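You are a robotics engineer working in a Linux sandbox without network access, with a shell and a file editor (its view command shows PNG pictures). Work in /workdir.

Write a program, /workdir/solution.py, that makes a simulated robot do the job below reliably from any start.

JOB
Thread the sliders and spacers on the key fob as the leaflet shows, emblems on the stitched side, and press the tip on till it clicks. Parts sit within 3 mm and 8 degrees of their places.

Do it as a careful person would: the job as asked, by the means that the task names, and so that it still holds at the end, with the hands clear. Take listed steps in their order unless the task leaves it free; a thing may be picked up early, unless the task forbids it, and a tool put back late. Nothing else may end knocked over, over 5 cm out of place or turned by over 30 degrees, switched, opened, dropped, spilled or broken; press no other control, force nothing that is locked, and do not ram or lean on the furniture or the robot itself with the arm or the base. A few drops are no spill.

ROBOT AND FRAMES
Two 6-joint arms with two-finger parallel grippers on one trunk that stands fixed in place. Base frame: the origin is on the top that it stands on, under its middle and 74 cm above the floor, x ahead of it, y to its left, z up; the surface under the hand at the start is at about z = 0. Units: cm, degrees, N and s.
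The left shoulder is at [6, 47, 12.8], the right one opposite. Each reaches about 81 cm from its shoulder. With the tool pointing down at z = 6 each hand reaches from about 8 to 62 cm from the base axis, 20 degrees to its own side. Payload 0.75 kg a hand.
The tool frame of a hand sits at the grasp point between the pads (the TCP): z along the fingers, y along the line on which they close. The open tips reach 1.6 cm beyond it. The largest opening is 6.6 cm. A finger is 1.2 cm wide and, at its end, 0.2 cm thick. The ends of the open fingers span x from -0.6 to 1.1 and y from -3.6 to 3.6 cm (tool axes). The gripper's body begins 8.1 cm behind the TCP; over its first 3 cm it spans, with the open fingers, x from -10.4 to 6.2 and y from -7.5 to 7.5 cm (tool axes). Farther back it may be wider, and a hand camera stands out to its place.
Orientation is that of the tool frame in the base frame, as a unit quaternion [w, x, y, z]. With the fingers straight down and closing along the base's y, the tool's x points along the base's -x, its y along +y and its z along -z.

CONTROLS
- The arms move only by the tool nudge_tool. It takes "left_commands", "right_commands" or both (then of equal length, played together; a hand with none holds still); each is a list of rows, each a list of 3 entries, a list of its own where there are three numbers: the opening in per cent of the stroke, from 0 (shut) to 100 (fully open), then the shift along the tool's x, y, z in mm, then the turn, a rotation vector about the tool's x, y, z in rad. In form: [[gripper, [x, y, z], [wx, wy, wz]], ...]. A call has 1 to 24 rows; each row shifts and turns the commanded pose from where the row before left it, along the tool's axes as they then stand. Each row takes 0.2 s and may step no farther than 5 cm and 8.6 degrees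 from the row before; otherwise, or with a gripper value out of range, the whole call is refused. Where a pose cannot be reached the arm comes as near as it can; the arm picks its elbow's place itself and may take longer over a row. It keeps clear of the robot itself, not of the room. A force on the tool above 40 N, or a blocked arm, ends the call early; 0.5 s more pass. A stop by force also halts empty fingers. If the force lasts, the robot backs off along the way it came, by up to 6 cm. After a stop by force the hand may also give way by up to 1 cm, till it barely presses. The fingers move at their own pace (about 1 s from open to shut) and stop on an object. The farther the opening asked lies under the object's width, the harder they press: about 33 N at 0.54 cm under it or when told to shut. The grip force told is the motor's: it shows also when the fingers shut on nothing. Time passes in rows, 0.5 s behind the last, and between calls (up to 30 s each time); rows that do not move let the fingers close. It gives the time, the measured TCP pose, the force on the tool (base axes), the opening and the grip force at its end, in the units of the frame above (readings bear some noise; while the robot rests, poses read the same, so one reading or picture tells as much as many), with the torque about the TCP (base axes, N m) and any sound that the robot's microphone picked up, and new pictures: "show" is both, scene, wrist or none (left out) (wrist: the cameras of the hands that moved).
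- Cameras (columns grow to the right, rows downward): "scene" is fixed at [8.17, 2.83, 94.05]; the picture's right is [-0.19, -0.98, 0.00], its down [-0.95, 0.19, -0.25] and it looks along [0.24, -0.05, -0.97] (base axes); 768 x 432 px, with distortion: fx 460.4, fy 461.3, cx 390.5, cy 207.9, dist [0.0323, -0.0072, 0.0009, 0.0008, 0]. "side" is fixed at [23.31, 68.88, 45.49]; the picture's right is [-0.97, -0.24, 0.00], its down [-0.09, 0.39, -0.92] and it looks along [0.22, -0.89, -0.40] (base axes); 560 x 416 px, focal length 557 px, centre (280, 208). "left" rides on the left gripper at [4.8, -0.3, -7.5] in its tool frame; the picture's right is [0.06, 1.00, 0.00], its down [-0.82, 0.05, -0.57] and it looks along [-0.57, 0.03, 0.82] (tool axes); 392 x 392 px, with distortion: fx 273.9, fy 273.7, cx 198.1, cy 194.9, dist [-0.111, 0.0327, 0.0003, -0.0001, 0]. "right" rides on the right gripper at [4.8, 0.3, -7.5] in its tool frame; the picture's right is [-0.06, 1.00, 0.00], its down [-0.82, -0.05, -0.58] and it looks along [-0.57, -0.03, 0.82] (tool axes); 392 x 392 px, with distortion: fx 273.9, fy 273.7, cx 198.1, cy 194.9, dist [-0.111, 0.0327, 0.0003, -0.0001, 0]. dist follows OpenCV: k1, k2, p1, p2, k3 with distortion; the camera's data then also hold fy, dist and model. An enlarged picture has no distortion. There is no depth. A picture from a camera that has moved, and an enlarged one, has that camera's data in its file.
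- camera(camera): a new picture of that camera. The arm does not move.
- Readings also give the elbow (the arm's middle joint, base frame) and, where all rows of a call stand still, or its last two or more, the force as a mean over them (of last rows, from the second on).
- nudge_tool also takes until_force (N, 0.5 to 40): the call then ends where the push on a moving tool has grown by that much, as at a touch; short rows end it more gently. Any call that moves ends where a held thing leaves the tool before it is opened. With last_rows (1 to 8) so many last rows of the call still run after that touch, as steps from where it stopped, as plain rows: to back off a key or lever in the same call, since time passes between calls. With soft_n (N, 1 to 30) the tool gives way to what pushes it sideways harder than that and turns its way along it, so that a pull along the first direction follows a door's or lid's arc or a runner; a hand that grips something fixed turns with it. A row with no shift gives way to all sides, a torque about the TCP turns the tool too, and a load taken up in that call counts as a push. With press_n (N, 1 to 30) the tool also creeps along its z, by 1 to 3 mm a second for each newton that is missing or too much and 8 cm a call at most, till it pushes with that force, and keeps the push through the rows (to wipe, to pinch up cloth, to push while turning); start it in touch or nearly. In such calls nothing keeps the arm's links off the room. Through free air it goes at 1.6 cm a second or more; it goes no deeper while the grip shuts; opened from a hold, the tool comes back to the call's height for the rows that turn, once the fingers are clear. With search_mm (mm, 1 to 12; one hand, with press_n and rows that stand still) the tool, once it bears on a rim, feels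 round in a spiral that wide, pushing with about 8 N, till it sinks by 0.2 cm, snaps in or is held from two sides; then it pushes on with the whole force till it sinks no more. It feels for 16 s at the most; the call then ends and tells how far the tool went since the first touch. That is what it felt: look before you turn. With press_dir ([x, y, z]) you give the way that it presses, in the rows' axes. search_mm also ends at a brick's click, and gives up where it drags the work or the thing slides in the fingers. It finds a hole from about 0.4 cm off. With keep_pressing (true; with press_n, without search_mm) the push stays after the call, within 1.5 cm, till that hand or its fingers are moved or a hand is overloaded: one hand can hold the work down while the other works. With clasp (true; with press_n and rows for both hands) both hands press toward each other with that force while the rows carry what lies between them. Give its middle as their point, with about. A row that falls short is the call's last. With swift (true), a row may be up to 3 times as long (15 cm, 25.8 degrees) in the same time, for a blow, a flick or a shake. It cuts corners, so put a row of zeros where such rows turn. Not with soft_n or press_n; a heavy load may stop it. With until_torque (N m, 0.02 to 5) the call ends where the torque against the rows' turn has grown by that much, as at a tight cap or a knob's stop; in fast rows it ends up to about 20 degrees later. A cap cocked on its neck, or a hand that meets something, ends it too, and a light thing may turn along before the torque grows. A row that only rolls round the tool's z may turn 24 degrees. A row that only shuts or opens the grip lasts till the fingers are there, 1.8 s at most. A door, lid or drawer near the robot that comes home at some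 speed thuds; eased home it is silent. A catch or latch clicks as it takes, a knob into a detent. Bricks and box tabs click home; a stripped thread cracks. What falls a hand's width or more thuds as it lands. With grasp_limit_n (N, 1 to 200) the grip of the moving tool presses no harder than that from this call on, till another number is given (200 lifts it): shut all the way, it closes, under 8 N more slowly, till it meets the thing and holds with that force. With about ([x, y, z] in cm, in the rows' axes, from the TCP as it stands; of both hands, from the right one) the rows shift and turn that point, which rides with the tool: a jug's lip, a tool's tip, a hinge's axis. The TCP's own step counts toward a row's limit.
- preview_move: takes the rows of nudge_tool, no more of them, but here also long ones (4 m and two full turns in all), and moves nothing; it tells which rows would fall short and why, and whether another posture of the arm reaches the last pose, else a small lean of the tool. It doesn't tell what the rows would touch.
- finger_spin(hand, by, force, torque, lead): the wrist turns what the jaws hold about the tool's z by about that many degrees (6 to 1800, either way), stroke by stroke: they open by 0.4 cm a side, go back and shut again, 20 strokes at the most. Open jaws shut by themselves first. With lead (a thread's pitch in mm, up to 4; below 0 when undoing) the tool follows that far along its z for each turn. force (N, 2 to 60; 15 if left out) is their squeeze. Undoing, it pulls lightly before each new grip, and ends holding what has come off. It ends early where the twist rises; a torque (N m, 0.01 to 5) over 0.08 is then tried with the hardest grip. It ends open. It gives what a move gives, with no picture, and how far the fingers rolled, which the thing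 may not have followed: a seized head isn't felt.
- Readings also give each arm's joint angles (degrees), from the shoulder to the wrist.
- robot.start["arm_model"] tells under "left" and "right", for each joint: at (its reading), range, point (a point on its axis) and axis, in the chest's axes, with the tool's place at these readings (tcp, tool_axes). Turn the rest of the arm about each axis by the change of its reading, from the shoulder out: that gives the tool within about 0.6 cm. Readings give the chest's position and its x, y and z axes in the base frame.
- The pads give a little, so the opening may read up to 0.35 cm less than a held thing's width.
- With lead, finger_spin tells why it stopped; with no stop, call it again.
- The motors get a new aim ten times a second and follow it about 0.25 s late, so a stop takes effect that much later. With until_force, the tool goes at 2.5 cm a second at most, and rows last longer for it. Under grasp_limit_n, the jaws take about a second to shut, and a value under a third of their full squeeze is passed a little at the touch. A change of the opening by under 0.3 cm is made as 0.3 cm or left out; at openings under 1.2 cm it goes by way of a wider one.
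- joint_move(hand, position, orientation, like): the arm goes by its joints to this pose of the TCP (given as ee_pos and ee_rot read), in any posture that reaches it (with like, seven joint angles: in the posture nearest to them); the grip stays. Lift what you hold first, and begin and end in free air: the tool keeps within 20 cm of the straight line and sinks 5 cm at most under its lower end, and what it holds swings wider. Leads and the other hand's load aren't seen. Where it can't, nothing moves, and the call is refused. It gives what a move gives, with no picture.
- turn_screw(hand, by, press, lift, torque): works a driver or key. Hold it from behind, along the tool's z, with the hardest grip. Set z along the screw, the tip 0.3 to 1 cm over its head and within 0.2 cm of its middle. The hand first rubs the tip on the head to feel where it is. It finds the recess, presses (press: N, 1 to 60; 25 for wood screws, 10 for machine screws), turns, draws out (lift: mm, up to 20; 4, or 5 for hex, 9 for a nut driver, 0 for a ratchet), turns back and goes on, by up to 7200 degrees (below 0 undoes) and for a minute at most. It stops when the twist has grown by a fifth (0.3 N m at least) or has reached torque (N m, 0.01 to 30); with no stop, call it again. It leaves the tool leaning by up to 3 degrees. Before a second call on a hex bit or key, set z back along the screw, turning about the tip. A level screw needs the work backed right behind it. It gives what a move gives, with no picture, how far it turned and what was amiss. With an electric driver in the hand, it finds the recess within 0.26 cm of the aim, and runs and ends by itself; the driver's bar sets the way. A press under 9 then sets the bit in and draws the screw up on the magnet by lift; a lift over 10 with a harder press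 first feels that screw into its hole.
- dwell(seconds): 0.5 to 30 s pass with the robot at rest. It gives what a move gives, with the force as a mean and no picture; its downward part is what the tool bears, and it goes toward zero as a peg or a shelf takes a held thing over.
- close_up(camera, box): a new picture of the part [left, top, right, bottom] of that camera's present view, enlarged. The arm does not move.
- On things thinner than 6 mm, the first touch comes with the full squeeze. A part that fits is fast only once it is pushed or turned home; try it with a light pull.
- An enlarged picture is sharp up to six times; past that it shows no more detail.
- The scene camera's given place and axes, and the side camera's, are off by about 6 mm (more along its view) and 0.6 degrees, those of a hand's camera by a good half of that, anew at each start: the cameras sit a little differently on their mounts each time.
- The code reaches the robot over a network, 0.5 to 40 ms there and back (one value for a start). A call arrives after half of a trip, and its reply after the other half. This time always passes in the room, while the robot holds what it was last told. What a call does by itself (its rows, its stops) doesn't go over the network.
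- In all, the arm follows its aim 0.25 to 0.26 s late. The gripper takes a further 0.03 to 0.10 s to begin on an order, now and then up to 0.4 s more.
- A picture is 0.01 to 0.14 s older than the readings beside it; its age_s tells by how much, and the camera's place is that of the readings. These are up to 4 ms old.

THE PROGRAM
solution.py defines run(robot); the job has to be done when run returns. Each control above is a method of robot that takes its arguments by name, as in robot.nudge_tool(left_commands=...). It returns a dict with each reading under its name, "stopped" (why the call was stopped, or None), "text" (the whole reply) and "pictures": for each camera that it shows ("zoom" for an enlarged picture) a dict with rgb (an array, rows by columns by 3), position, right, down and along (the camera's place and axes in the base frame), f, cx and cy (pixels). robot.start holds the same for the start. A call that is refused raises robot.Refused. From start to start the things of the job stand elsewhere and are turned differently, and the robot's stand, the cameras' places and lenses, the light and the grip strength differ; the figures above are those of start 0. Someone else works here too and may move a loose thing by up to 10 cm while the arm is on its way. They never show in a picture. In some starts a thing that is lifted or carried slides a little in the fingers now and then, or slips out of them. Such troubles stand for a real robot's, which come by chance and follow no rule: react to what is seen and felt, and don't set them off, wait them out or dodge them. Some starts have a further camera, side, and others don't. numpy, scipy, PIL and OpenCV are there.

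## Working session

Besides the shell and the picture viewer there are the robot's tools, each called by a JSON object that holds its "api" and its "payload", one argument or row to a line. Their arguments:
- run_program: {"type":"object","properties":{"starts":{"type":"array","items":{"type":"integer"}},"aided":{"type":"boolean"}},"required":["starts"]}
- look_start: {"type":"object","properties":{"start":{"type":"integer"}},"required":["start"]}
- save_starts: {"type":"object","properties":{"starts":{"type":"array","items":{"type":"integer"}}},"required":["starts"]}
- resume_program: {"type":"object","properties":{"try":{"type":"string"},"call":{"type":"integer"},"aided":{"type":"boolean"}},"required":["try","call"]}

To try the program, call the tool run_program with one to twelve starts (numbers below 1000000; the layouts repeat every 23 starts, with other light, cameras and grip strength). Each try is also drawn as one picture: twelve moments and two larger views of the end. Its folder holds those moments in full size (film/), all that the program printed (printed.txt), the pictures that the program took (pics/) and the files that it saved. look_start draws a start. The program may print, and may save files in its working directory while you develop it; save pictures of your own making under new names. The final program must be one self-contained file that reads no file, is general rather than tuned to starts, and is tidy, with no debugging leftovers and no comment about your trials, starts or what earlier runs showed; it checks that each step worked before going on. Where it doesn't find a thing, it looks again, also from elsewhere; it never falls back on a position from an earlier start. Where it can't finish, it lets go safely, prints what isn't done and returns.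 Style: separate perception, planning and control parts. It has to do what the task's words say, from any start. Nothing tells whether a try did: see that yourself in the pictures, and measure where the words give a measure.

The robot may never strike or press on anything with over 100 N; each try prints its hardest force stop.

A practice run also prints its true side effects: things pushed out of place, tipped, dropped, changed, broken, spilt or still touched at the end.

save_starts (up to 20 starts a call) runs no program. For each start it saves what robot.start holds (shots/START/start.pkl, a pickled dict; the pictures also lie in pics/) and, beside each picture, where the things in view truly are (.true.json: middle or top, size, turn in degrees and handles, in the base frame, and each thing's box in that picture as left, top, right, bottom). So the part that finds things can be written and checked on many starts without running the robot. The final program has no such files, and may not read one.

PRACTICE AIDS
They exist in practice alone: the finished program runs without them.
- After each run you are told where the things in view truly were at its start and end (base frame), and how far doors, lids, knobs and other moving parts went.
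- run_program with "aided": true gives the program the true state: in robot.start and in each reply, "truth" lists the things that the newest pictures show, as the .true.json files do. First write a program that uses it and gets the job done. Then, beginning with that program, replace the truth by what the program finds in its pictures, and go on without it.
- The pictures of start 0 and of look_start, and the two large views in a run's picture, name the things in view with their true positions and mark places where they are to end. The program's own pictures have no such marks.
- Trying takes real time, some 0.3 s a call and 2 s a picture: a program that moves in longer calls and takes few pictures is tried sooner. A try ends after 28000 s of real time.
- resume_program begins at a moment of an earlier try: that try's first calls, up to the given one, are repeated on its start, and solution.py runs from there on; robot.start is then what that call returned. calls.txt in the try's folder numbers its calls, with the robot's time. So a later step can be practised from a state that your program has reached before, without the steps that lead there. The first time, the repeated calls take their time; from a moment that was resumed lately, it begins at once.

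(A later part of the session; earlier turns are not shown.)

```bash
cd /workdir && cat src/30_kinematics.py src/40_planning.py
```

```text
# ======================================================================== kinematics

class Linkage:
    """The geometry of one arm.

    Its joints are the turn of the arm's plane, the upper arm's angle from the vertical, the
    elbow's bend, the forearm's roll, the wrist's bend and the hand's roll.
    """
    LOWEST = np.array([-120, -60, 28, -100, 14, -166]) * DEG
    HIGHEST = np.array([120, 77, 150, 100, 120, 166]) * DEG

    def __init__(self, start, hand):
        model = start["arm_model"][hand]
        shoulder, elbow, wrist = np.array(model["point"])[[1, 3, 5]]
        self.hand = hand
        self.shoulder = shoulder + start["chest position"]
        self.upper, self.fore, self.tool = np.linalg.norm(
            [elbow - shoulder, wrist - elbow, model["tcp"] - wrist], axis=1)

    def joints(self, poses):
        """The joints for one tool pose or many. Out of reach, the elbow is straight."""
        turn = poses[..., :3, :3]
        wrist = poses[..., :3, 3] - self.tool * turn[..., 2] - self.shoulder
        span = np.linalg.norm(wrist, axis=-1)
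        plane = np.arctan2(wrist[..., 1], wrist[..., 0])
        slope = np.arccos(wrist[..., 2] / span)
        at_shoulder, at_wrist = (
            np.arccos(np.clip((near ** 2 + span ** 2 - far ** 2) / (2 * near * span), -1, 1))
            for near, far in ((self.upper, self.fore), (self.fore, self.upper)))
        forearm = Rotation.from_euler("ZY", np.stack([plane, slope + at_wrist], axis=-1)).as_matrix()
        rest = np.swapaxes(forearm, -1, -2) @ turn
        return np.stack([plane, slope - at_shoulder, at_shoulder + at_wrist,
                         np.arctan2(rest[..., 1, 2], rest[..., 0, 2]),
                         np.arccos(np.clip(rest[..., 2, 2], -1, 1)),
                         np.arctan2(rest[..., 2, 1], -rest[..., 2, 0])], axis=-1)

    def pose(self, joints):
        plane, upper, elbow, roll, bend, twirl = joints
        return (frame(place=self.shoulder) @ spin(Z, plane) @ spin(Y, upper) @ shift(z=self.upper)
                @ spin(Y, elbow) @ shift(z=self.fore) @ spin(Z, roll) @ spin(Y, bend)
                @ spin(Z, twirl) @ shift(z=self.tool))

    def forearm(self, poses):
        """Points on the forearm's axis, from the wrist to the elbow, for one tool pose or many."""
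        plane, upper = np.moveaxis(self.joints(poses)[..., :2], -1, 0)
        elbow = self.shoulder + self.upper * np.stack(
            [np.sin(upper) * np.cos(plane), np.sin(upper) * np.sin(plane), np.cos(upper)], axis=-1)
        return np.linspace(poses[..., :3, 3] - self.tool * poses[..., :3, 2], elbow, 7, axis=-2)

    def jacobian(self, joints):
        pose, step = self.pose(joints), 1e-4
        return np.array([twist_between(pose, self.pose(joints + step * axis)) / step
                         for axis in np.eye(6)]).T

    def ease(self, poses):
        """How far the joints stay within their comfortable ranges; negative beyond them."""
        joints = self.joints(poses)
        return np.minimum(joints - self.LOWEST, self.HIGHEST - joints).min(axis=-1)


class Calibration:
    """A Kalman filter for the twist by which a hand truly lies off its readings.

    The twist is the sum of a fixed one, that of offsets in the joints, and a local one that
    fades as the arm moves on.
    """
    FIXED = np.repeat([1.2, 2.5 * DEG], 3)
    OFFSETS = np.array([0.4, 0.4, 0.5, 1.2, 1.2, 1.5]) * DEG
    LOCAL = np.repeat([0.18, 0.7 * DEG], 3)

    def __init__(self, linkage, reading):
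        self.linkage, self.reading = linkage, reading
        self.state = np.zeros(18)
        self.spread = np.diag(np.r_[self.FIXED, self.OFFSETS, self.LOCAL] ** 2)

    def slopes(self, reading):
        return np.c_[np.eye(6), self.linkage.jacobian(self.linkage.joints(reading)), np.eye(6)]

    def fading(self, reading):
        way = np.linalg.norm(self.linkage.joints(reading) - self.linkage.joints(self.reading))
        return np.r_[np.ones(12), np.full(6, np.exp(-way / (70 * DEG)))]

    def error(self, reading):
        return self.slopes(reading) @ (self.fading(reading) * self.state)

    def true_pose(self, reading):
        return nudged(reading, self.error(reading))

    def reading_for(self, pose):
        return nudged(pose, -self.error(nudged(pose, -self.error(pose))))

    def move_on(self, reading):
        fading = self.fading(reading)
        self.state, self.spread = fading * self.state, self.spread * np.outer(fading, fading)
        self.spread[12:, 12:] += np.diag((1 - fading[12:] ** 2) * self.LOCAL ** 2 + self.LOCAL ** 2 / 100)
        self.reading = reading

    def bearing(self, point):
        return lever(self.true_pose(self.reading)[:3, 3], point) @ self.slopes(self.reading)

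    def doubt(self, point):
        """By what twist a thing at this point may seem to be off, seen from the hand."""
        bearing = self.bearing(point)
        return np.sqrt(np.diag(bearing @ self.spread @ bearing.T))

    def learn(self, found, believed, spread):
        """Takes in the fit of a thing whose believed pose has this covariance, and amends that."""
        bearing = self.bearing(believed[:3, 3])
        weight = np.linalg.inv(bearing @ self.spread @ bearing.T + spread + found.noise)
        surprise = twist_between(found.pose, believed)
        gain = self.spread @ bearing.T @ weight
        self.state = self.state + gain @ surprise
        self.spread = self.spread - gain @ bearing @ self.spread
        return nudged(believed, -spread @ weight @ surprise)


# ======================================================================== planning
#
# A hand leans about the line on which it closes. With a positive lean its camera is low.

LEANS = np.array([-34, -20, 0, 12, 25, 35, 45]) * DEG
THREADING_LEANS = np.array([22, 28, 36]) * DEG
HOLDING_LEANS = np.array([35, 42]) * DEG
HOVER = 3.5
LIFT = 1.8
TRAVEL_HEIGHT = 6.8
LIFTED_FOB = Solid.around(np.vstack([FOB.corners, FOB.corners + LIFT * Z]))
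PARKED = {LEFT: frame(DOWN, (26, 48, 22)), RIGHT: frame(DOWN, (26, -48, 22))}


def placed(poses, points):
    """Points of the tool frame at each of many poses."""
    return points @ np.swapaxes(poses[:, :3, :3], 1, 2) + poses[:, None, :3, 3]


def shortfall(value, wanted):
    return np.maximum(1 - value / wanted, 0)


def arm_solids(linkage, pose, opening):
    wrist, *_, elbow = linkage.forearm(pose)
    reach = np.linalg.norm(elbow - wrist) / 2
    forearm = box_corners((FOREARM_RADIUS, FOREARM_RADIUS, reach), reach * Z)
    return [*finger_solids(pose, opening), *(solid.at(pose) for solid in BODY_SOLIDS),
            Solid.around(forearm).at(frame(swing(Z, unit(elbow - wrist)), wrist))]


def arm_room(linkage, poses, tall):
    """How far the body of the hand and the forearm stay from tall things, at each pose."""
    body, forearm = placed(poses, BODY_POINTS), linkage.forearm(poses)
    return np.min([np.minimum(solid.distance(body).min(axis=1),
                              solid.distance(forearm).min(axis=1) - FOREARM_RADIUS)
                   for solid in tall], axis=0)


def hand_costs(linkage, poses, openings, floor, low, tall, squeeze=0.0):
    """How awkward each pose of a hand is; infinite out of reach or in a collision.

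    The fingers may pass close by the low things. The whole hand keeps well clear of the tall.
    """
    ease = linkage.ease(poses)
    costs = np.full(len(poses), np.inf)
    chosen = np.flatnonzero(ease > 0)
    if not len(chosen):
        return costs
    openings = np.broadcast_to(openings, len(poses))[chosen]
    fingers = placed(poses[chosen], FINGER_POINTS + openings[:, None, None] * FINGER_TRAVEL)
    body = placed(poses[chosen], BODY_POINTS)
    finger_room, body_room = np.full(len(chosen), 9.0), body[..., 2].min(axis=1) - floor
    for solid in low:
        near = np.flatnonzero(solid.distance(poses[chosen, :3, 3]) < 14)
        finger_room[near] = np.minimum(finger_room[near], solid.distance(fingers[near]).min(axis=1))
        body_room[near] = np.minimum(body_room[near], solid.distance(body[near]).min(axis=1))
    body_room = np.minimum(body_room, arm_room(linkage, poses[chosen], tall) - 0.8)
    for solid in tall:
        finger_room = np.minimum(finger_room, solid.distance(fingers).min(axis=1) - 0.4)
    cost = (4 * shortfall(finger_room, 0.45) + 3 * shortfall(body_room, 2.2)
            + 2 * shortfall(ease[chosen], 15 * DEG) ** 2)
    costs[chosen] = np.where((finger_room > 0.05 - squeeze) & (body_room > 0.7), cost, np.inf)
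    return costs


@dataclass
class Grasp:
    hand: str
    pose: np.ndarray
    width: float
    opening: float
    cost: float

    def relative_to(self, pose):
        return inverse(self.pose) @ pose


def lean_of(pose):
    return np.arctan2(-pose[2, 0], -pose[2, 2])


def pad_pose(closing, lean, pad):
    """The tool pose that closes along this line, leans so, and has its pad point there."""
    down = unit(closing * closing[2] - Z)
    turn = np.c_[np.cross(closing, down), closing, down] @ rotation(-lean * Y)
    return frame(turn, pad - turn @ PAD)


def grasp_pose(shape, pose, closing, lean, along=0.0, aside=0.0):
    """Where the tool is when it grasps a resting shape a little below its middle."""
    corners = transform(pose, shape.corners)
    pad = corners.mean(axis=0) if shape is not TIP else transform(pose, 0.2 * X)
    pad = pad + along * unit(np.cross(Z, closing)) + aside * closing
    pad[2] = max(pad[2] - 0.15, corners[:, 2].min() + 0.18 + 0.5 * abs(np.sin(lean)))
    return pad_pose(closing, lean, pad)


def floor_under(shape, pose):
    return 0.0 if lies_low(shape, pose) else BOARD_TOP


def turns_to_go(kind, up):
    """How many quarter turns a part that has this side up is from lying flat, emblem up."""
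    if kind.figure is None:
        return int(abs(up[2]) < 0.95)
    return 0 if up[2] > 0.95 else 2 if up[2] < -0.95 else 1


def threading_closings(kind, pose):
    """The lines along which the right hand may close, with the hole ahead and the camera behind."""
    if turns_to_go(kind, pose[2, :3]):
        return []
    across = unit(np.cross(Z, pose[:3, 0]))
    return [across] if kind.shape is TIP else [across, -across]


@dataclass
class Move:
    """A part is grasped, and let go with the tool at the release pose, to come to rest."""
    part: Part
    grasp: Grasp
    release: np.ndarray
    rest: np.ndarray
    cost: float


class Planner:
    """Chooses grasps, places and paths from what is known of the bench."""

    def __init__(self, linkages, bench):
        self.linkages, self.bench = linkages, bench

    def obstacles(self, floor, but=(), fob=True):
        """The low things that a hand above this floor has to mind."""
        bench = self.bench
        low = [part.solid for part in bench.loose if part not in but]
        low += [FOB.solid.at(bench.fob)] if fob else []
        return low + ([bench.board_solid] if floor < BOARD_TOP else [])

    def tall(self, *more):
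        known = self.bench.leaflet is not None
        return [LEAFLET.solid.at(self.bench.leaflet), *more] if known else list(more)

    def grasps(self, hand, shape, pose, closings, leans, low, tall, squeeze=0.0):
        """For each line of closing and each lean, the best grasp, if there is one."""
        found = []
        for closing in closings:
            corners = transform(pose, shape.corners)
            width = np.ptp(corners @ closing)
            spare = max(np.ptp(corners @ unit(np.cross(Z, closing))) / 2 - 0.55, 0.15)
            ways = list(itertools.product(
                (0, -spare, spare), ((0.7, 0), (0.45, 0), (0.5, -0.3), (0.5, 0.3), (0.25, 0))))
            poses = np.array([grasp_pose(shape, pose, closing, lean, along, aside)
                              for lean in leans for along, (_, aside) in ways])
            openings = np.tile([width + 2 * play for _, (play, _) in ways], len(leans))
            costs = hand_costs(self.linkages[hand], poses, openings, floor_under(shape, pose),
                               low, tall, squeeze)
            costs += np.tile([0.8 * (along != 0) + 2 * (0.7 - play) + 1.5 * abs(aside)
                              for along, (play, aside) in ways], len(leans))
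            costs[self.linkages[hand].ease(shift(z=TRAVEL_HEIGHT) @ poses) < -4 * DEG] = np.inf
            best = costs.reshape(len(leans), -1).argmin(axis=1) + len(ways) * np.arange(len(leans))
            found += [Grasp(hand, poses[i], width, openings[i], costs[i])
                      for i in best if np.isfinite(costs[i])]
        return sorted(found, key=lambda grasp: grasp.cost)

    def fob_grasp(self, fob, low):
        """How the left hand holds the fob's head, leaning away from the strap."""
        found = self.grasps(LEFT, HEAD, fob, [-unit(np.cross(Z, fob[:3, 0]))], HOLDING_LEANS,
                            low, self.tall())
        return min(found, key=lambda grasp: grasp.cost - 3 * lean_of(grasp.pose), default=None)

    def threading_poses(self, fob):
        """Where the right hand goes when it threads a part."""
        closing = unit(np.cross(Z, fob[:3, 0]))
        return np.array([grasp_pose(SLIDER, fob @ shift(x), closing, lean)
                         for lean in THREADING_LEANS[[0, -1]] for x in (-3.0, -1.0, 0.5, 2.0)])

    def holding_solids(self):
        """Where the right arm may not be at a grasp, lest it meets the left one there or above."""
        grasp = self.fob_grasp(self.bench.fob, [])
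        solids = arm_solids(self.linkages[LEFT], grasp.pose, HEAD_WIDTH) if grasp else []
        return [Solid.around(np.vstack([solid.corners + rise * Z for rise in (LIFT, -4)])).grown(1.2)
                for solid in solids]

    def lane(self, fob):
        """The room on the board that the fingers of both hands need about the fob."""
        return Solid.around(box_corners((11.4, 2.9, 3), (6.6, 0, 0))).at(fob)

    def in_the_lane(self, fob):
        lane = self.lane(fob)
        return [part for part in self.bench.loose if lane.distance(part.solid.corners).min() < 0]

    def threading_grasp(self, part, holding):
        """The best grasp from which the right hand can thread a part, if there is one."""
        floor = floor_under(part.kind.shape, part.pose)
        found = self.grasps(RIGHT, part.kind.shape, part.pose,
                            threading_closings(part.kind, part.pose), THREADING_LEANS,
                            [*self.obstacles(floor, [part], fob=False), LIFTED_FOB.at(self.bench.fob)],
                            self.tall(*holding))
        for grasp in found:
            grasp.cost += 2 * abs(lean_of(grasp.pose) - THREADING_LEANS[1])
            grasp.cost += 0.1 * abs(self.linkages[RIGHT].joints(grasp.pose)[5])
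        return min((grasp for grasp in found if grasp.cost < 2.5),
                   key=lambda grasp: grasp.cost, default=None)

    def any_grasps(self, part, low, squeeze=0.0):
        axes = [axis for axis in part.pose[:3, :3].T if abs(axis[2]) < 0.35]
        closings = axes + [-axis for axis in axes]
        return [grasp for hand in self.linkages
                for grasp in self.grasps(hand, part.kind.shape, part.pose, closings, LEANS,
                                         low, self.tall(), squeeze)]

    def free_spots(self, part):
        """Spots on the board with room to put a part down and take it again, and their costs."""
        bench = self.bench
        grid = itertools.product(np.arange(-11.25, 12, 2.5), np.arange(-27, 28, 2.0))
        spots = transform(bench.board, raised(np.array(list(grid)), BOARD_TOP / 2))
        room = np.full(len(spots), 9.0)
        for other in bench.loose:
            if other is not part:
                room = np.minimum(room, np.linalg.norm((spots - other.place)[:, :2], axis=1))
        costs = 8 * shortfall(room, 4.4) + 0.03 * np.linalg.norm(spots - bench.fob[:3, 3], axis=1)
        free = (room > 3.2) & (self.lane(bench.fob).distance(spots + Z) > 1.7)
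        return spots[free], costs[free]

    def next_step_costs(self, kind, rests, holding):
        """How awkward it is to go on with a part from each of these poses."""
        first = rests[0]
        poses = []
        if not turns_to_go(kind, first[2, :3]):
            hands, tall = [RIGHT], self.tall(*holding)
            poses = [grasp_pose(kind.shape, first, closing, THREADING_LEANS[1])
                     for closing in threading_closings(kind, first)]
        else:
            hands, tall = list(self.linkages), self.tall()
            level = first[:3, 2] if abs(first[2, 2]) < 0.5 else first[:3, 0]
            closing = unit(np.cross(level, Z))
            poses = [grasp_pose(kind.shape, first, closing, LEANS[-1])]
        costs = [hand_costs(self.linkages[hand], rests @ inverse(first) @ pose, WIDTH + 1.4,
                            BOARD_TOP, [], tall) for hand in hands for pose in poses]
        return np.minimum(np.min(costs, axis=0), 6.0)

    def landings(self, part, held):
        """The ways to put down a part so held: turns to go, lean at release and lean at rest."""
        half = np.ptp(part.kind.shape.corners, axis=0) / 2
        found = []
        for up in np.vstack([np.eye(3), -np.eye(3)]):
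            in_tool = held[:3, :3] @ up
            if abs(in_tool[1]) > 0.3:
                continue
            exact = np.arctan2(-in_tool[0], -in_tool[2])
            lean = np.clip(exact, LEANS[0], LEANS[-1])
            tipping = np.arctan2(np.abs(np.cross(held[1, :3], up)) @ half, np.abs(up) @ half)
            if abs(exact - lean) < 0.55 * tipping:
                found.append((turns_to_go(part.kind, up), lean, exact))
        return found

    def placement(self, part, grasp, held, holding):
        """The best place to put down a part that is held so, turned as far as helps."""
        landings = self.landings(part, held)
        spots, spot_costs = self.free_spots(part)
        if not landings or not len(spots):
            return None
        turns, lean, exact = min(landings, key=lambda way: (way[0], abs(way[1] - way[2])))
        linkage = self.linkages[grasp.hand]
        shape = part.kind.shape

        def on_board(lean):
            tool = frame(DOWN) @ spin(Y, -lean)
            lowest = min(transform(tool @ held, shape.corners)[:, 2].min(),
                         transform(tool, FINGER_POINTS)[:, 2].min())
            return shift(*-(tool @ held)[:2, 3], -lowest) @ tool

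        yaws = np.arange(0, 360, 30) * DEG
        places = np.tile([spin(Z, yaw) for yaw in yaws], (len(spots), 1, 1))
        places[:, :3, 3] = np.repeat(spots, len(yaws), axis=0)
        releases, rests = places @ on_board(lean), places @ on_board(exact) @ held
        costs = np.repeat(spot_costs, len(yaws)) + 2 * shortfall(linkage.ease(releases), 15 * DEG)
        costs += 0.15 * np.abs(linkage.joints(releases)[:, 5] - linkage.joints(grasp.pose)[5])
        costs[linkage.ease(releases) < 0] = np.inf
        far = np.linalg.norm(places[:, :2, 3] - self.linkages[RIGHT].shoulder[:2], axis=1) - 55
        chosen = np.argsort(costs + 0.5 * (turns == 0) * far.clip(0, 20))[:300]
        costs = costs[chosen] + self.next_step_costs(part.kind, rests[chosen], holding)
        costs += hand_costs(linkage, releases[chosen], grasp.width + 1.0, BOARD_TOP,
                            self.obstacles(BOARD_TOP, [part]), self.tall())
        best = costs.argmin()
        cost = costs[best] + grasp.cost + 9 * turns + 4 * abs(exact - lean) + 0.5 * abs(lean)
        if not np.isfinite(cost):
            return None
        return Move(part, grasp, releases[chosen[best]], rests[chosen[best]], cost)

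    def move(self, part):
        """A move that brings a part, or a neighbour that is in its way, nearer to being threaded."""
        floor = floor_under(part.kind.shape, part.pose)
        found = self.any_grasps(part, self.obstacles(floor, [part]))
        if not found:
            neighbours = [other for other in self.bench.loose if other is not part
                          and np.linalg.norm(other.place - part.place) < 4.5]
            for other in neighbours:
                low = self.obstacles(floor_under(other.kind.shape, other.pose), [other])
                if self.any_grasps(other, low):
                    return self.move(other)
            found = self.any_grasps(part, self.obstacles(floor, [part]), squeeze=0.4)

        def promise(grasp):
            ways = self.landings(part, grasp.relative_to(part.pose))
            return grasp.cost + min((9 * turns + 4 * abs(exact - lean) + 0.5 * abs(lean)
                                     for turns, lean, exact in ways), default=np.inf)

        holding, best = self.holding_solids(), None
        for grasp in sorted(found, key=promise)[:16]:
            if best and promise(grasp) > best.cost - 1.0:
                break
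            move = self.placement(part, grasp, grasp.relative_to(part.pose), holding)
            if move and (best is None or move.cost < best.cost):
                best = move
        return best

    def vantage(self, hand, point, distance, closings):
        """A pose from which the hand's camera looks steeply at a point that far beyond the fingers."""
        leans = np.repeat(LEANS[:5], len(closings))
        poses = np.array([pad_pose(closing, lean, point) @ shift(*-distance * SIGHT)
                          for closing, lean in zip(itertools.cycle(closings), leans)])
        costs = hand_costs(self.linkages[hand], poses, STROKE, BOARD_TOP + 3, [], self.tall())
        costs += np.abs(leans + 10 * DEG)
        return poses[costs.argmin()] if np.isfinite(costs.min()) else None

    def sweep(self, hand, start, end):
        """Poses on a straight line, turning as the joints would."""
        linkage = self.linkages[hand]
        first, last = linkage.joints(start), linkage.joints(end)
        count = int(max(gap(start, end)[0] / 3.5, np.abs(last - first).max() / (7.5 * DEG))) + 1
        poses = []
        for share in np.arange(1, count + 1) / count:
            turn = linkage.pose(first + share * (last - first))[:3, :3]
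            pad = (1 - share) * transform(start, PAD) + share * transform(end, PAD)
            poses.append(frame(turn, pad - turn @ PAD))
        return poses[:-1] + [end]

    def route(self, hand, start, end, opening, tall):
        """A path from above one pose to above another, round the tall things."""
        def aloft(pose, height):
            return shift(z=max(height - transform(pose, PAD)[2], 0)) @ pose

        linkage = self.linkages[hand]
        home = unit((linkage.shoulder - (start[:3, 3] + end[:3, 3]) / 2) * (1, 1, 0))
        best = np.inf, None
        for height, back in itertools.product((TRAVEL_HEIGHT, TRAVEL_HEIGHT + 6),
                                              (0 * X, 6 * home, -6 * X, 12 * home)):
            ends = [aloft(start, height), aloft(end, height)]
            stops = [ends[0], *(shift(*back) @ pose for pose in ends), ends[1]]
            across = [pose for pair in zip(stops, stops[1:]) if gap(*pair) > (1e-6, 1e-6)
                      for pose in self.sweep(hand, *pair)]
            poses = np.array([ends[0], *across])
            fingers = placed(poses, FINGER_POINTS + opening * FINGER_TRAVEL)
            room = np.min([arm_room(linkage, poses, tall),
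                           *(solid.distance(fingers).min(axis=1) for solid in tall)], axis=0)
            cost = shortfall(room.min(), np.clip(min(room[0], room[-1]), 0.5, 3.0))
            cost += 10 * max(min(linkage.ease(poses[[0, -1]]).min(), 0) - linkage.ease(poses).min(), 0)
            if cost < best[0] - 0.1:
                best = cost, list(poses)
            if cost < 0.15:
                break
        return best[1]
```

```bash
cd /workdir && cat dev/tail.py dev/show.py dev/lib.py
```

```text
# ---------------- dev logging
import pickle, traceback, time as _time, copy as _copy
np.set_printoptions(precision=2, suppress=True, linewidth=200)
LOG = dict(moves=[], looks=[], events=[], fits=[])
_T = dict(t=0.0, job=None, calls=0)
def P(*a):
    s = ' '.join(str(x) for x in a); LOG['events'].append((_T['t'], len(LOG['looks']), s))
    with open('events.txt', 'a') as f: f.write(f"[{_T['t']:.0f} L{len(LOG['looks'])} c{_T['calls']}] {s}\n")
class Spy:
    def __init__(s, r): s.r = r; s.start = r.start; s.Refused = r.Refused; s.truth = r.start.get('truth')
    def __getattr__(s, n):
        f = getattr(s.r, n)
        def g(**k):
            r = f(**k); _T['calls'] += 1
            if 'time' in r: _T['t'] = r['time']; s.last = r
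            if r.get('truth'): s.truth = r['truth']
            if r.get('stopped'): P('STOPPED', r['stopped'])
            if 'time' in r:
                for l in r['text'].split('\n'):
                    if any(w in l for w in ('click', 'thud', 'sound', 'heard', 'short', 'crack', 'clear')): P('TEXT', l[:200])
            return r
        return g
def _wrap(cls, name, before=None, after=None):
    f = getattr(cls, name) if isinstance(cls, type) else cls[name]
    def g(*a, **k):
        c = before(*a, **k) if before else None
        r = f(*a, **k)
        if after: after(r, c, *a, **k)
        return r
    if isinstance(cls, type): setattr(cls, name, g)
    else: cls[name] = g
def _tw(t): return f"{t[:3]} {(t[3:]/DEG).round(1)}"
def _send0(s, aims, **k): return s.joints, s.linkage.joints(s.aim), s.sag.copy()
def _send1(r, c, s, aims, **k):
    L = s.drive.robot.last
    LOG['moves'].append(dict(h=s.name, t=_T['t'], q0=c[0], a0=c[1], s0=c[2], path=np.array(aims), q1=s.joints, a1=s.linkage.joints(s.aim), F=L[s.name+'_force'], op=s.opening, ff=L[s.name+'_finger_force'], tag=_T.get('tag')))
_wrap(Arm, 'send', _send0, _send1)
def _settle1(r, n, s, pose, weights=FINE, tries=3):
    if weights is not ROUGH: P('   settle', s.name[0], len(LOG['moves']) - n, 'tries', -s.arm.miss(s.calibration.reading_for(pose)))
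_wrap(Hand, 'settle', lambda *a, **k: len(LOG['moves']), _settle1)
def _look1(v, c, s, *a, **k):
    LOG['looks'].append(dict(h=s.name, view=View(v.rgb, v.pose, v.focal, v.centre), reading=s.arm.reading, mount=s.mount, op=s.arm.opening, truth=s.robot.truth, bench=_copy.deepcopy(_dump_bench()), draw=[], tag=_T.get('tag'), held=s.held and s.held.pose, strap=_T['job'].threader and _T['job'].threader.fob.pose, kind=s.part and s.part.kind.name, other=(_T['job'].other(s).pose, _T['job'].other(s).arm.opening), cal=(s.calibration.state.copy(), s.calibration.spread.copy())))
_wrap(Hand, 'look', None, _look1)
def _dump_bench():
    b = _T['job'].bench
    return dict(board=b.board, leaflet=b.leaflet, fob=b.fob, loose=[(p.kind.name, p.pose, p.evidence, p.doubt) for p in b.loose], load=([k.name for k in b.load.kinds], b.load.bare, b.load.gap))
def _note(view, edges, found, covers):
    l = outline(view, edges, found.pose, covers); LOG['looks'][-1]['draw'].append((l.pixels[l.weights > .2], found.share))
def _track1(r, c, view, shape, belief, covers):
    _note(view, shape.fine, r, covers); LOG['looks'][-1].setdefault('fits', []).append((r.pose, r.information, r.share, belief.pose, belief.spread))
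    P('   track', round(r.share, 2), 'len', round(r.length, 1), _tw(twist_between(np.eye(4), inverse(belief.pose) @ r.pose)), 'chi', round(belief.surprise(r), 1))
_wrap(globals(), 'track', None, _track1)
def _ff(r, c, view, op): _note(view, finger_shape(op).fine, r, ()); P('fingers', round(r.share, 2), r.pose[:3, 3])
_wrap(globals(), 'find_fingers', None, _ff)
def _fa(r, c, view, bench, covers): _note(view, bench.shape().fine, r, covers); P('bench from above', round(r.share, 2), _tw(twist_between(bench.fob, r.pose)))
_wrap(globals(), 'find_bench', None, _fa)
def _sight(r, c, view, bench, spot, reach, kinds, covers, doubt, grey, expected=None):
    if expected is None: return
    for k, s in r.items():
        _note(view, k.model.fine, Fit(s.part.pose, 0, s.share), covers)
        P('   sight', k.name, 'merit', round(s.merit, 1), 'share', round(s.share, 2), _tw(twist_between(expected, k.alike(s.part.pose, expected))), 'reach', round(reach, 1))
_wrap(globals(), 'sight', None, _sight)
_wrap(globals(), 'emblem_evidence', None, lambda r, c, v, k, *a: k.figure is not None and P('   emblem', round(r, 2)))
def _learn1(r, c, s, found, believed, spread):
    P('   learn', s.linkage.hand[0], 'moved hand', _tw(s.error(s.reading) - c), 'thing', _tw(twist_between(believed, r)), 'err', _tw(s.error(s.reading)))
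_wrap(Calibration, 'learn', lambda s, *a: s.error(s.reading), _learn1)
def _tag(n):
    def b(s, *a, **k):
        _T['tag'] = n; x = []
        for q in a:
            if isinstance(q, Move): x += [q.part.kind.name, q.grasp.hand, f'{lean_of(q.grasp.pose)/DEG:.0f}>{lean_of(q.release)/DEG:.0f}', q.part.place, q.rest[:3, 3]]
            if isinstance(q, Grasp): x += [q.hand, f'lean {lean_of(q.pose)/DEG:.0f} open {q.opening:.1f} cost {q.cost:.1f}']
            if isinstance(q, Part): x += [q.kind.name, q.place]
            if isinstance(q, str): x += [q]
        P(n.upper(), *x)
    return b
for _n in ('survey', 'calibrate', 'approach', 'take', 'lay_out', 'hold_fob', 'free_fob', 'thread', 'park'):
    if _n != 'park': _wrap(Job, _n, _tag(_n))
def _survey1(r, c, s):
    P('  fob', s.bench.fob[:3, 3], round(heading(s.bench.fob[:3, 0]) / DEG, 1), 'board', s.bench.board[:3, 3])
    for p in s.bench.loose: P('  ', p.kind.name, p.place, 'up', p.pose[2, :3].round(1), 'ev', round(p.evidence, 2))
_wrap(Job, 'survey', None, _survey1)
def _rel(s):
    R = s.fob.pose[:3, :3].T
    return f"{_tw(twist_between(np.eye(4), inverse(s.fob.pose) @ s.right.pose @ s.mouth))} F {(R @ s.right.arm.force).round(0)} Fl {(R @ s.left.arm.force).round(0)}"
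_wrap(Threader, 'look', None, lambda r, c, s, *a: P('  LOOK', _rel(s), 'fob z', round(s.fob.pose[2, 3], 2), 'tilt', (s.fob.pose[2, :2] / DEG).round(1), 'sd', np.sqrt(np.diag(s.fob.spread))[:3]))
_wrap(Threader, 'advance', lambda s, *a: s.left.pose[:3, 3], lambda r, c, s, depth, aside=(0, 0): P('  ADV', depth, np.round(aside, 2), '->', _rel(s), 'left moved', s.fob.pose[:3, :3].T @ (s.left.pose[:3, 3] - c)))
_wrap(Threader, 'back_off', lambda s: P('  BACK OFF'))
_wrap(Threader, 'check', lambda s, l: (_T.update(tag='check'), P('  CHECK', round(l.bare, 2))), lambda r, c, s, l: P('  CHECKED bare', round(s.bench.load.bare, 2), 'gap', round(s.bench.load.gap, 2), 'fob z', round(s.fob.pose[2, 3], 2)))
_wrap(globals(), 'part_share', None, lambda r, c, *a: P('   part share', round(r, 2)))
def _both(r, c, s, aims, **k):
    if len(aims) == 2:
        th = _T['job'].threader; R = th.fob.pose[:3, :3].T
        P('  PRESS', _rel(th), 'left pad', R @ transform(th.left.pose, PAD), 'aim off', *[R @ (a.aim[:3, 3] - a.reading[:3, 3]) for a in s.arms.values()])
_wrap(Drive, 'send', None, _both)
_wrap(Hand, 'close', None, lambda r, c, s, w, *a, **k: P('   close', round(w, 2), s.arm.opening, s.robot.last[s.name + '_finger_force']))
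_print = print
def print(*a): P('PRINT', *a); _print(f'[{_T["t"]:.0f}]', *a)
QUICK = 0
def _quick_step(s):
    bench, planner = s.bench, s.planner
    if 'quick' not in _T:
        holding = planner.holding_solids(); lane = planner.in_the_lane(bench.fob)
        ok = [p for p in bench.loose if p not in lane and planner.threading_grasp(p, holding)]
        _T['quick'] = [p.kind for p in ok if p.kind is not SILVER][:QUICK] + [SILVER]
        LEAFLET_ORDER[:] = _T['quick']; P('QUICK', [k.name for k in LEAFLET_ORDER])
    real = planner.threading_grasp; need = s.remaining[-1:] if not s.threader else []
    planner.threading_grasp = lambda p, h: real(p, h) or (None if p.kind in need else Grasp(RIGHT, None, 0, 0, 99))
    try: _step(s)
    finally: planner.threading_grasp = real
_step = Job.step
if QUICK: Job.step = _quick_step; SETBACKS = 1
def run(robot):
    robot = Spy(robot); t0 = _time.time()
    job = _T['job'] = Job(robot)
    try: job.run()
    except Exception: P(traceback.format_exc()); print(traceback.format_exc()[-400:])
    print('threaded', len(job.bench.load.kinds), 'sim', _T['t'], 'cpu', round(_time.process_time()), 'real', round(_time.time() - t0), 'looks', len(LOG['looks']), 'calls', _T['calls'])
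    for l in LOG['looks']: v = l['view']; l['view'] = (v.rgb, v.pose, v.focal, v.centre)
    pickle.dump(LOG, open('log.pkl', 'wb'))
import sys,pickle,glob,cv2,numpy as np
sys.path.insert(0,'/workdir'); from tools import montage
def log(run): return pickle.load(open(glob.glob(f'/workdir/runs/{run}*/log.pkl')[0] if '_' not in run else f'/workdir/runs/{run}/log.pkl','rb'))
def pic(l,i,px=392,over=True):
    im=l['view'][0][...,::-1].astype(np.float32)/255; im=np.ascontiguousarray((np.clip(im/np.percentile(im,99.7),0,1)**.75*255).astype(np.uint8))
    k=px/im.shape[0]; im=cv2.resize(im,None,fx=k,fy=k,interpolation=cv2.INTER_CUBIC if k>1 else cv2.INTER_AREA)
    if over:
      for (p,s),c in zip(l['draw'],[(0,255,0),(0,255,255),(255,0,255),(255,255,0)]*3):
        for q in p[::2]: cv2.circle(im,(int(round((q[0]+.5)*k-.5)),int(round((q[1]+.5)*k-.5))),0 if px<500 else 1,c,-1)
    cv2.putText(im,f"{i} {l['h'][0]} {l['tag']} "+' '.join(f'{s:.2f}' for p,s in l['draw']),(2,12),0,.42,(255,255,0),1); return im
def scatter(series,xr,yr,size=(420,380),title='',diag=False):
    im=np.full((size[1],size[0],3),255,np.uint8)
    f=lambda x,y:(int((x-xr[0])/(xr[1]-xr[0])*size[0]),int((yr[1]-y)/(yr[1]-yr[0])*size[1]))
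    def tick(r): s=10**np.floor(np.log10((r[1]-r[0])/4)); s*=(1 if (r[1]-r[0])/s<12 else 2 if (r[1]-r[0])/s<24 else 5); return np.arange(np.ceil(r[0]/s),r[1]/s)*s
    for x in tick(xr): cv2.line(im,f(x,yr[0]),f(x,yr[1]),(150,)*3 if abs(x)<1e-9 else (230,)*3); cv2.putText(im,f'{x:.3g}',(f(x,0)[0],size[1]-3),0,.33,(0,0,0))
    for y in tick(yr): cv2.line(im,f(xr[0],y),f(xr[1],y),(150,)*3 if abs(y)<1e-9 else (230,)*3); cv2.putText(im,f'{y:.3g}',(2,f(0,y)[1]),0,.33,(0,0,0))
    if diag: cv2.line(im,f(xr[0],xr[0]),f(xr[1],xr[1]),(150,)*3)
    for pts,c in series:
        for x,y in pts: cv2.circle(im,f(np.clip(x,*xr),np.clip(y,*yr)),2,c,-1)
    cv2.putText(im,title,(30,14),0,.45,(0,0,0)); cv2.rectangle(im,(0,0),size,(0,0,0)); return im
if __name__=='__main__':
    L=log(sys.argv[1])['looks']; idx=[]
    for a in sys.argv[2].split(','):
        idx+=list(range(int(a.split('-')[0]),int(a.split('-')[1])+1)) if '-' in a else [int(a)]
    px=int(sys.argv[3]) if len(sys.argv)>3 else 300
    montage([pic(L[i-1],i,px,len(sys.argv)<5) for i in idx if i<=len(L)],'/workdir/v/a.png',max(1,min(len(idx),1300//px)))
import sys,glob; sys.path.insert(0,'/workdir')
import numpy as np
np.set_printoptions(precision=3,suppress=True,linewidth=200)
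def load(upto='99'):
    src=''.join(open(f).read() for f in sorted(glob.glob('/workdir/src/[0-9]*.py')) if f.split('/')[-1][:2]<=upto)
    open('/tmp/sol_tmp.py','w').write(src)
    import importlib.util
    sp=importlib.util.spec_from_file_location('sol_tmp','/tmp/sol_tmp.py'); m=importlib.util.module_from_spec(sp); sys.modules['sol_tmp']=m; sp.loader.exec_module(m)
    return {k:v for k,v in m.__dict__.items() if not k.startswith('__')}
def draw(G,view,items,point=None,radius=2.2,px=300,covers=(),text=None):
    import cv2
    if point is None: point=items[0][1][:3,3]
    v=view.around(point,radius,px/2/radius)
    im=v.rgb[...,::-1].astype(np.float32)/255
    im=np.ascontiguousarray((np.clip(im/np.percentile(im,99.5),0,1)**.7*255).astype(np.uint8))
    for e,T in items:
        l=G['outline'](v,e,T,covers)
        for q,w in zip(l.pixels,l.weights):
            if w>0.2: cv2.circle(im,(int(round(q[0])),int(round(q[1]))),0 if px<260 else 1,(0,255,0) ,-1)
    if text: cv2.putText(im,text,(2,12),0,.42,(255,255,0),1)
    return im
```

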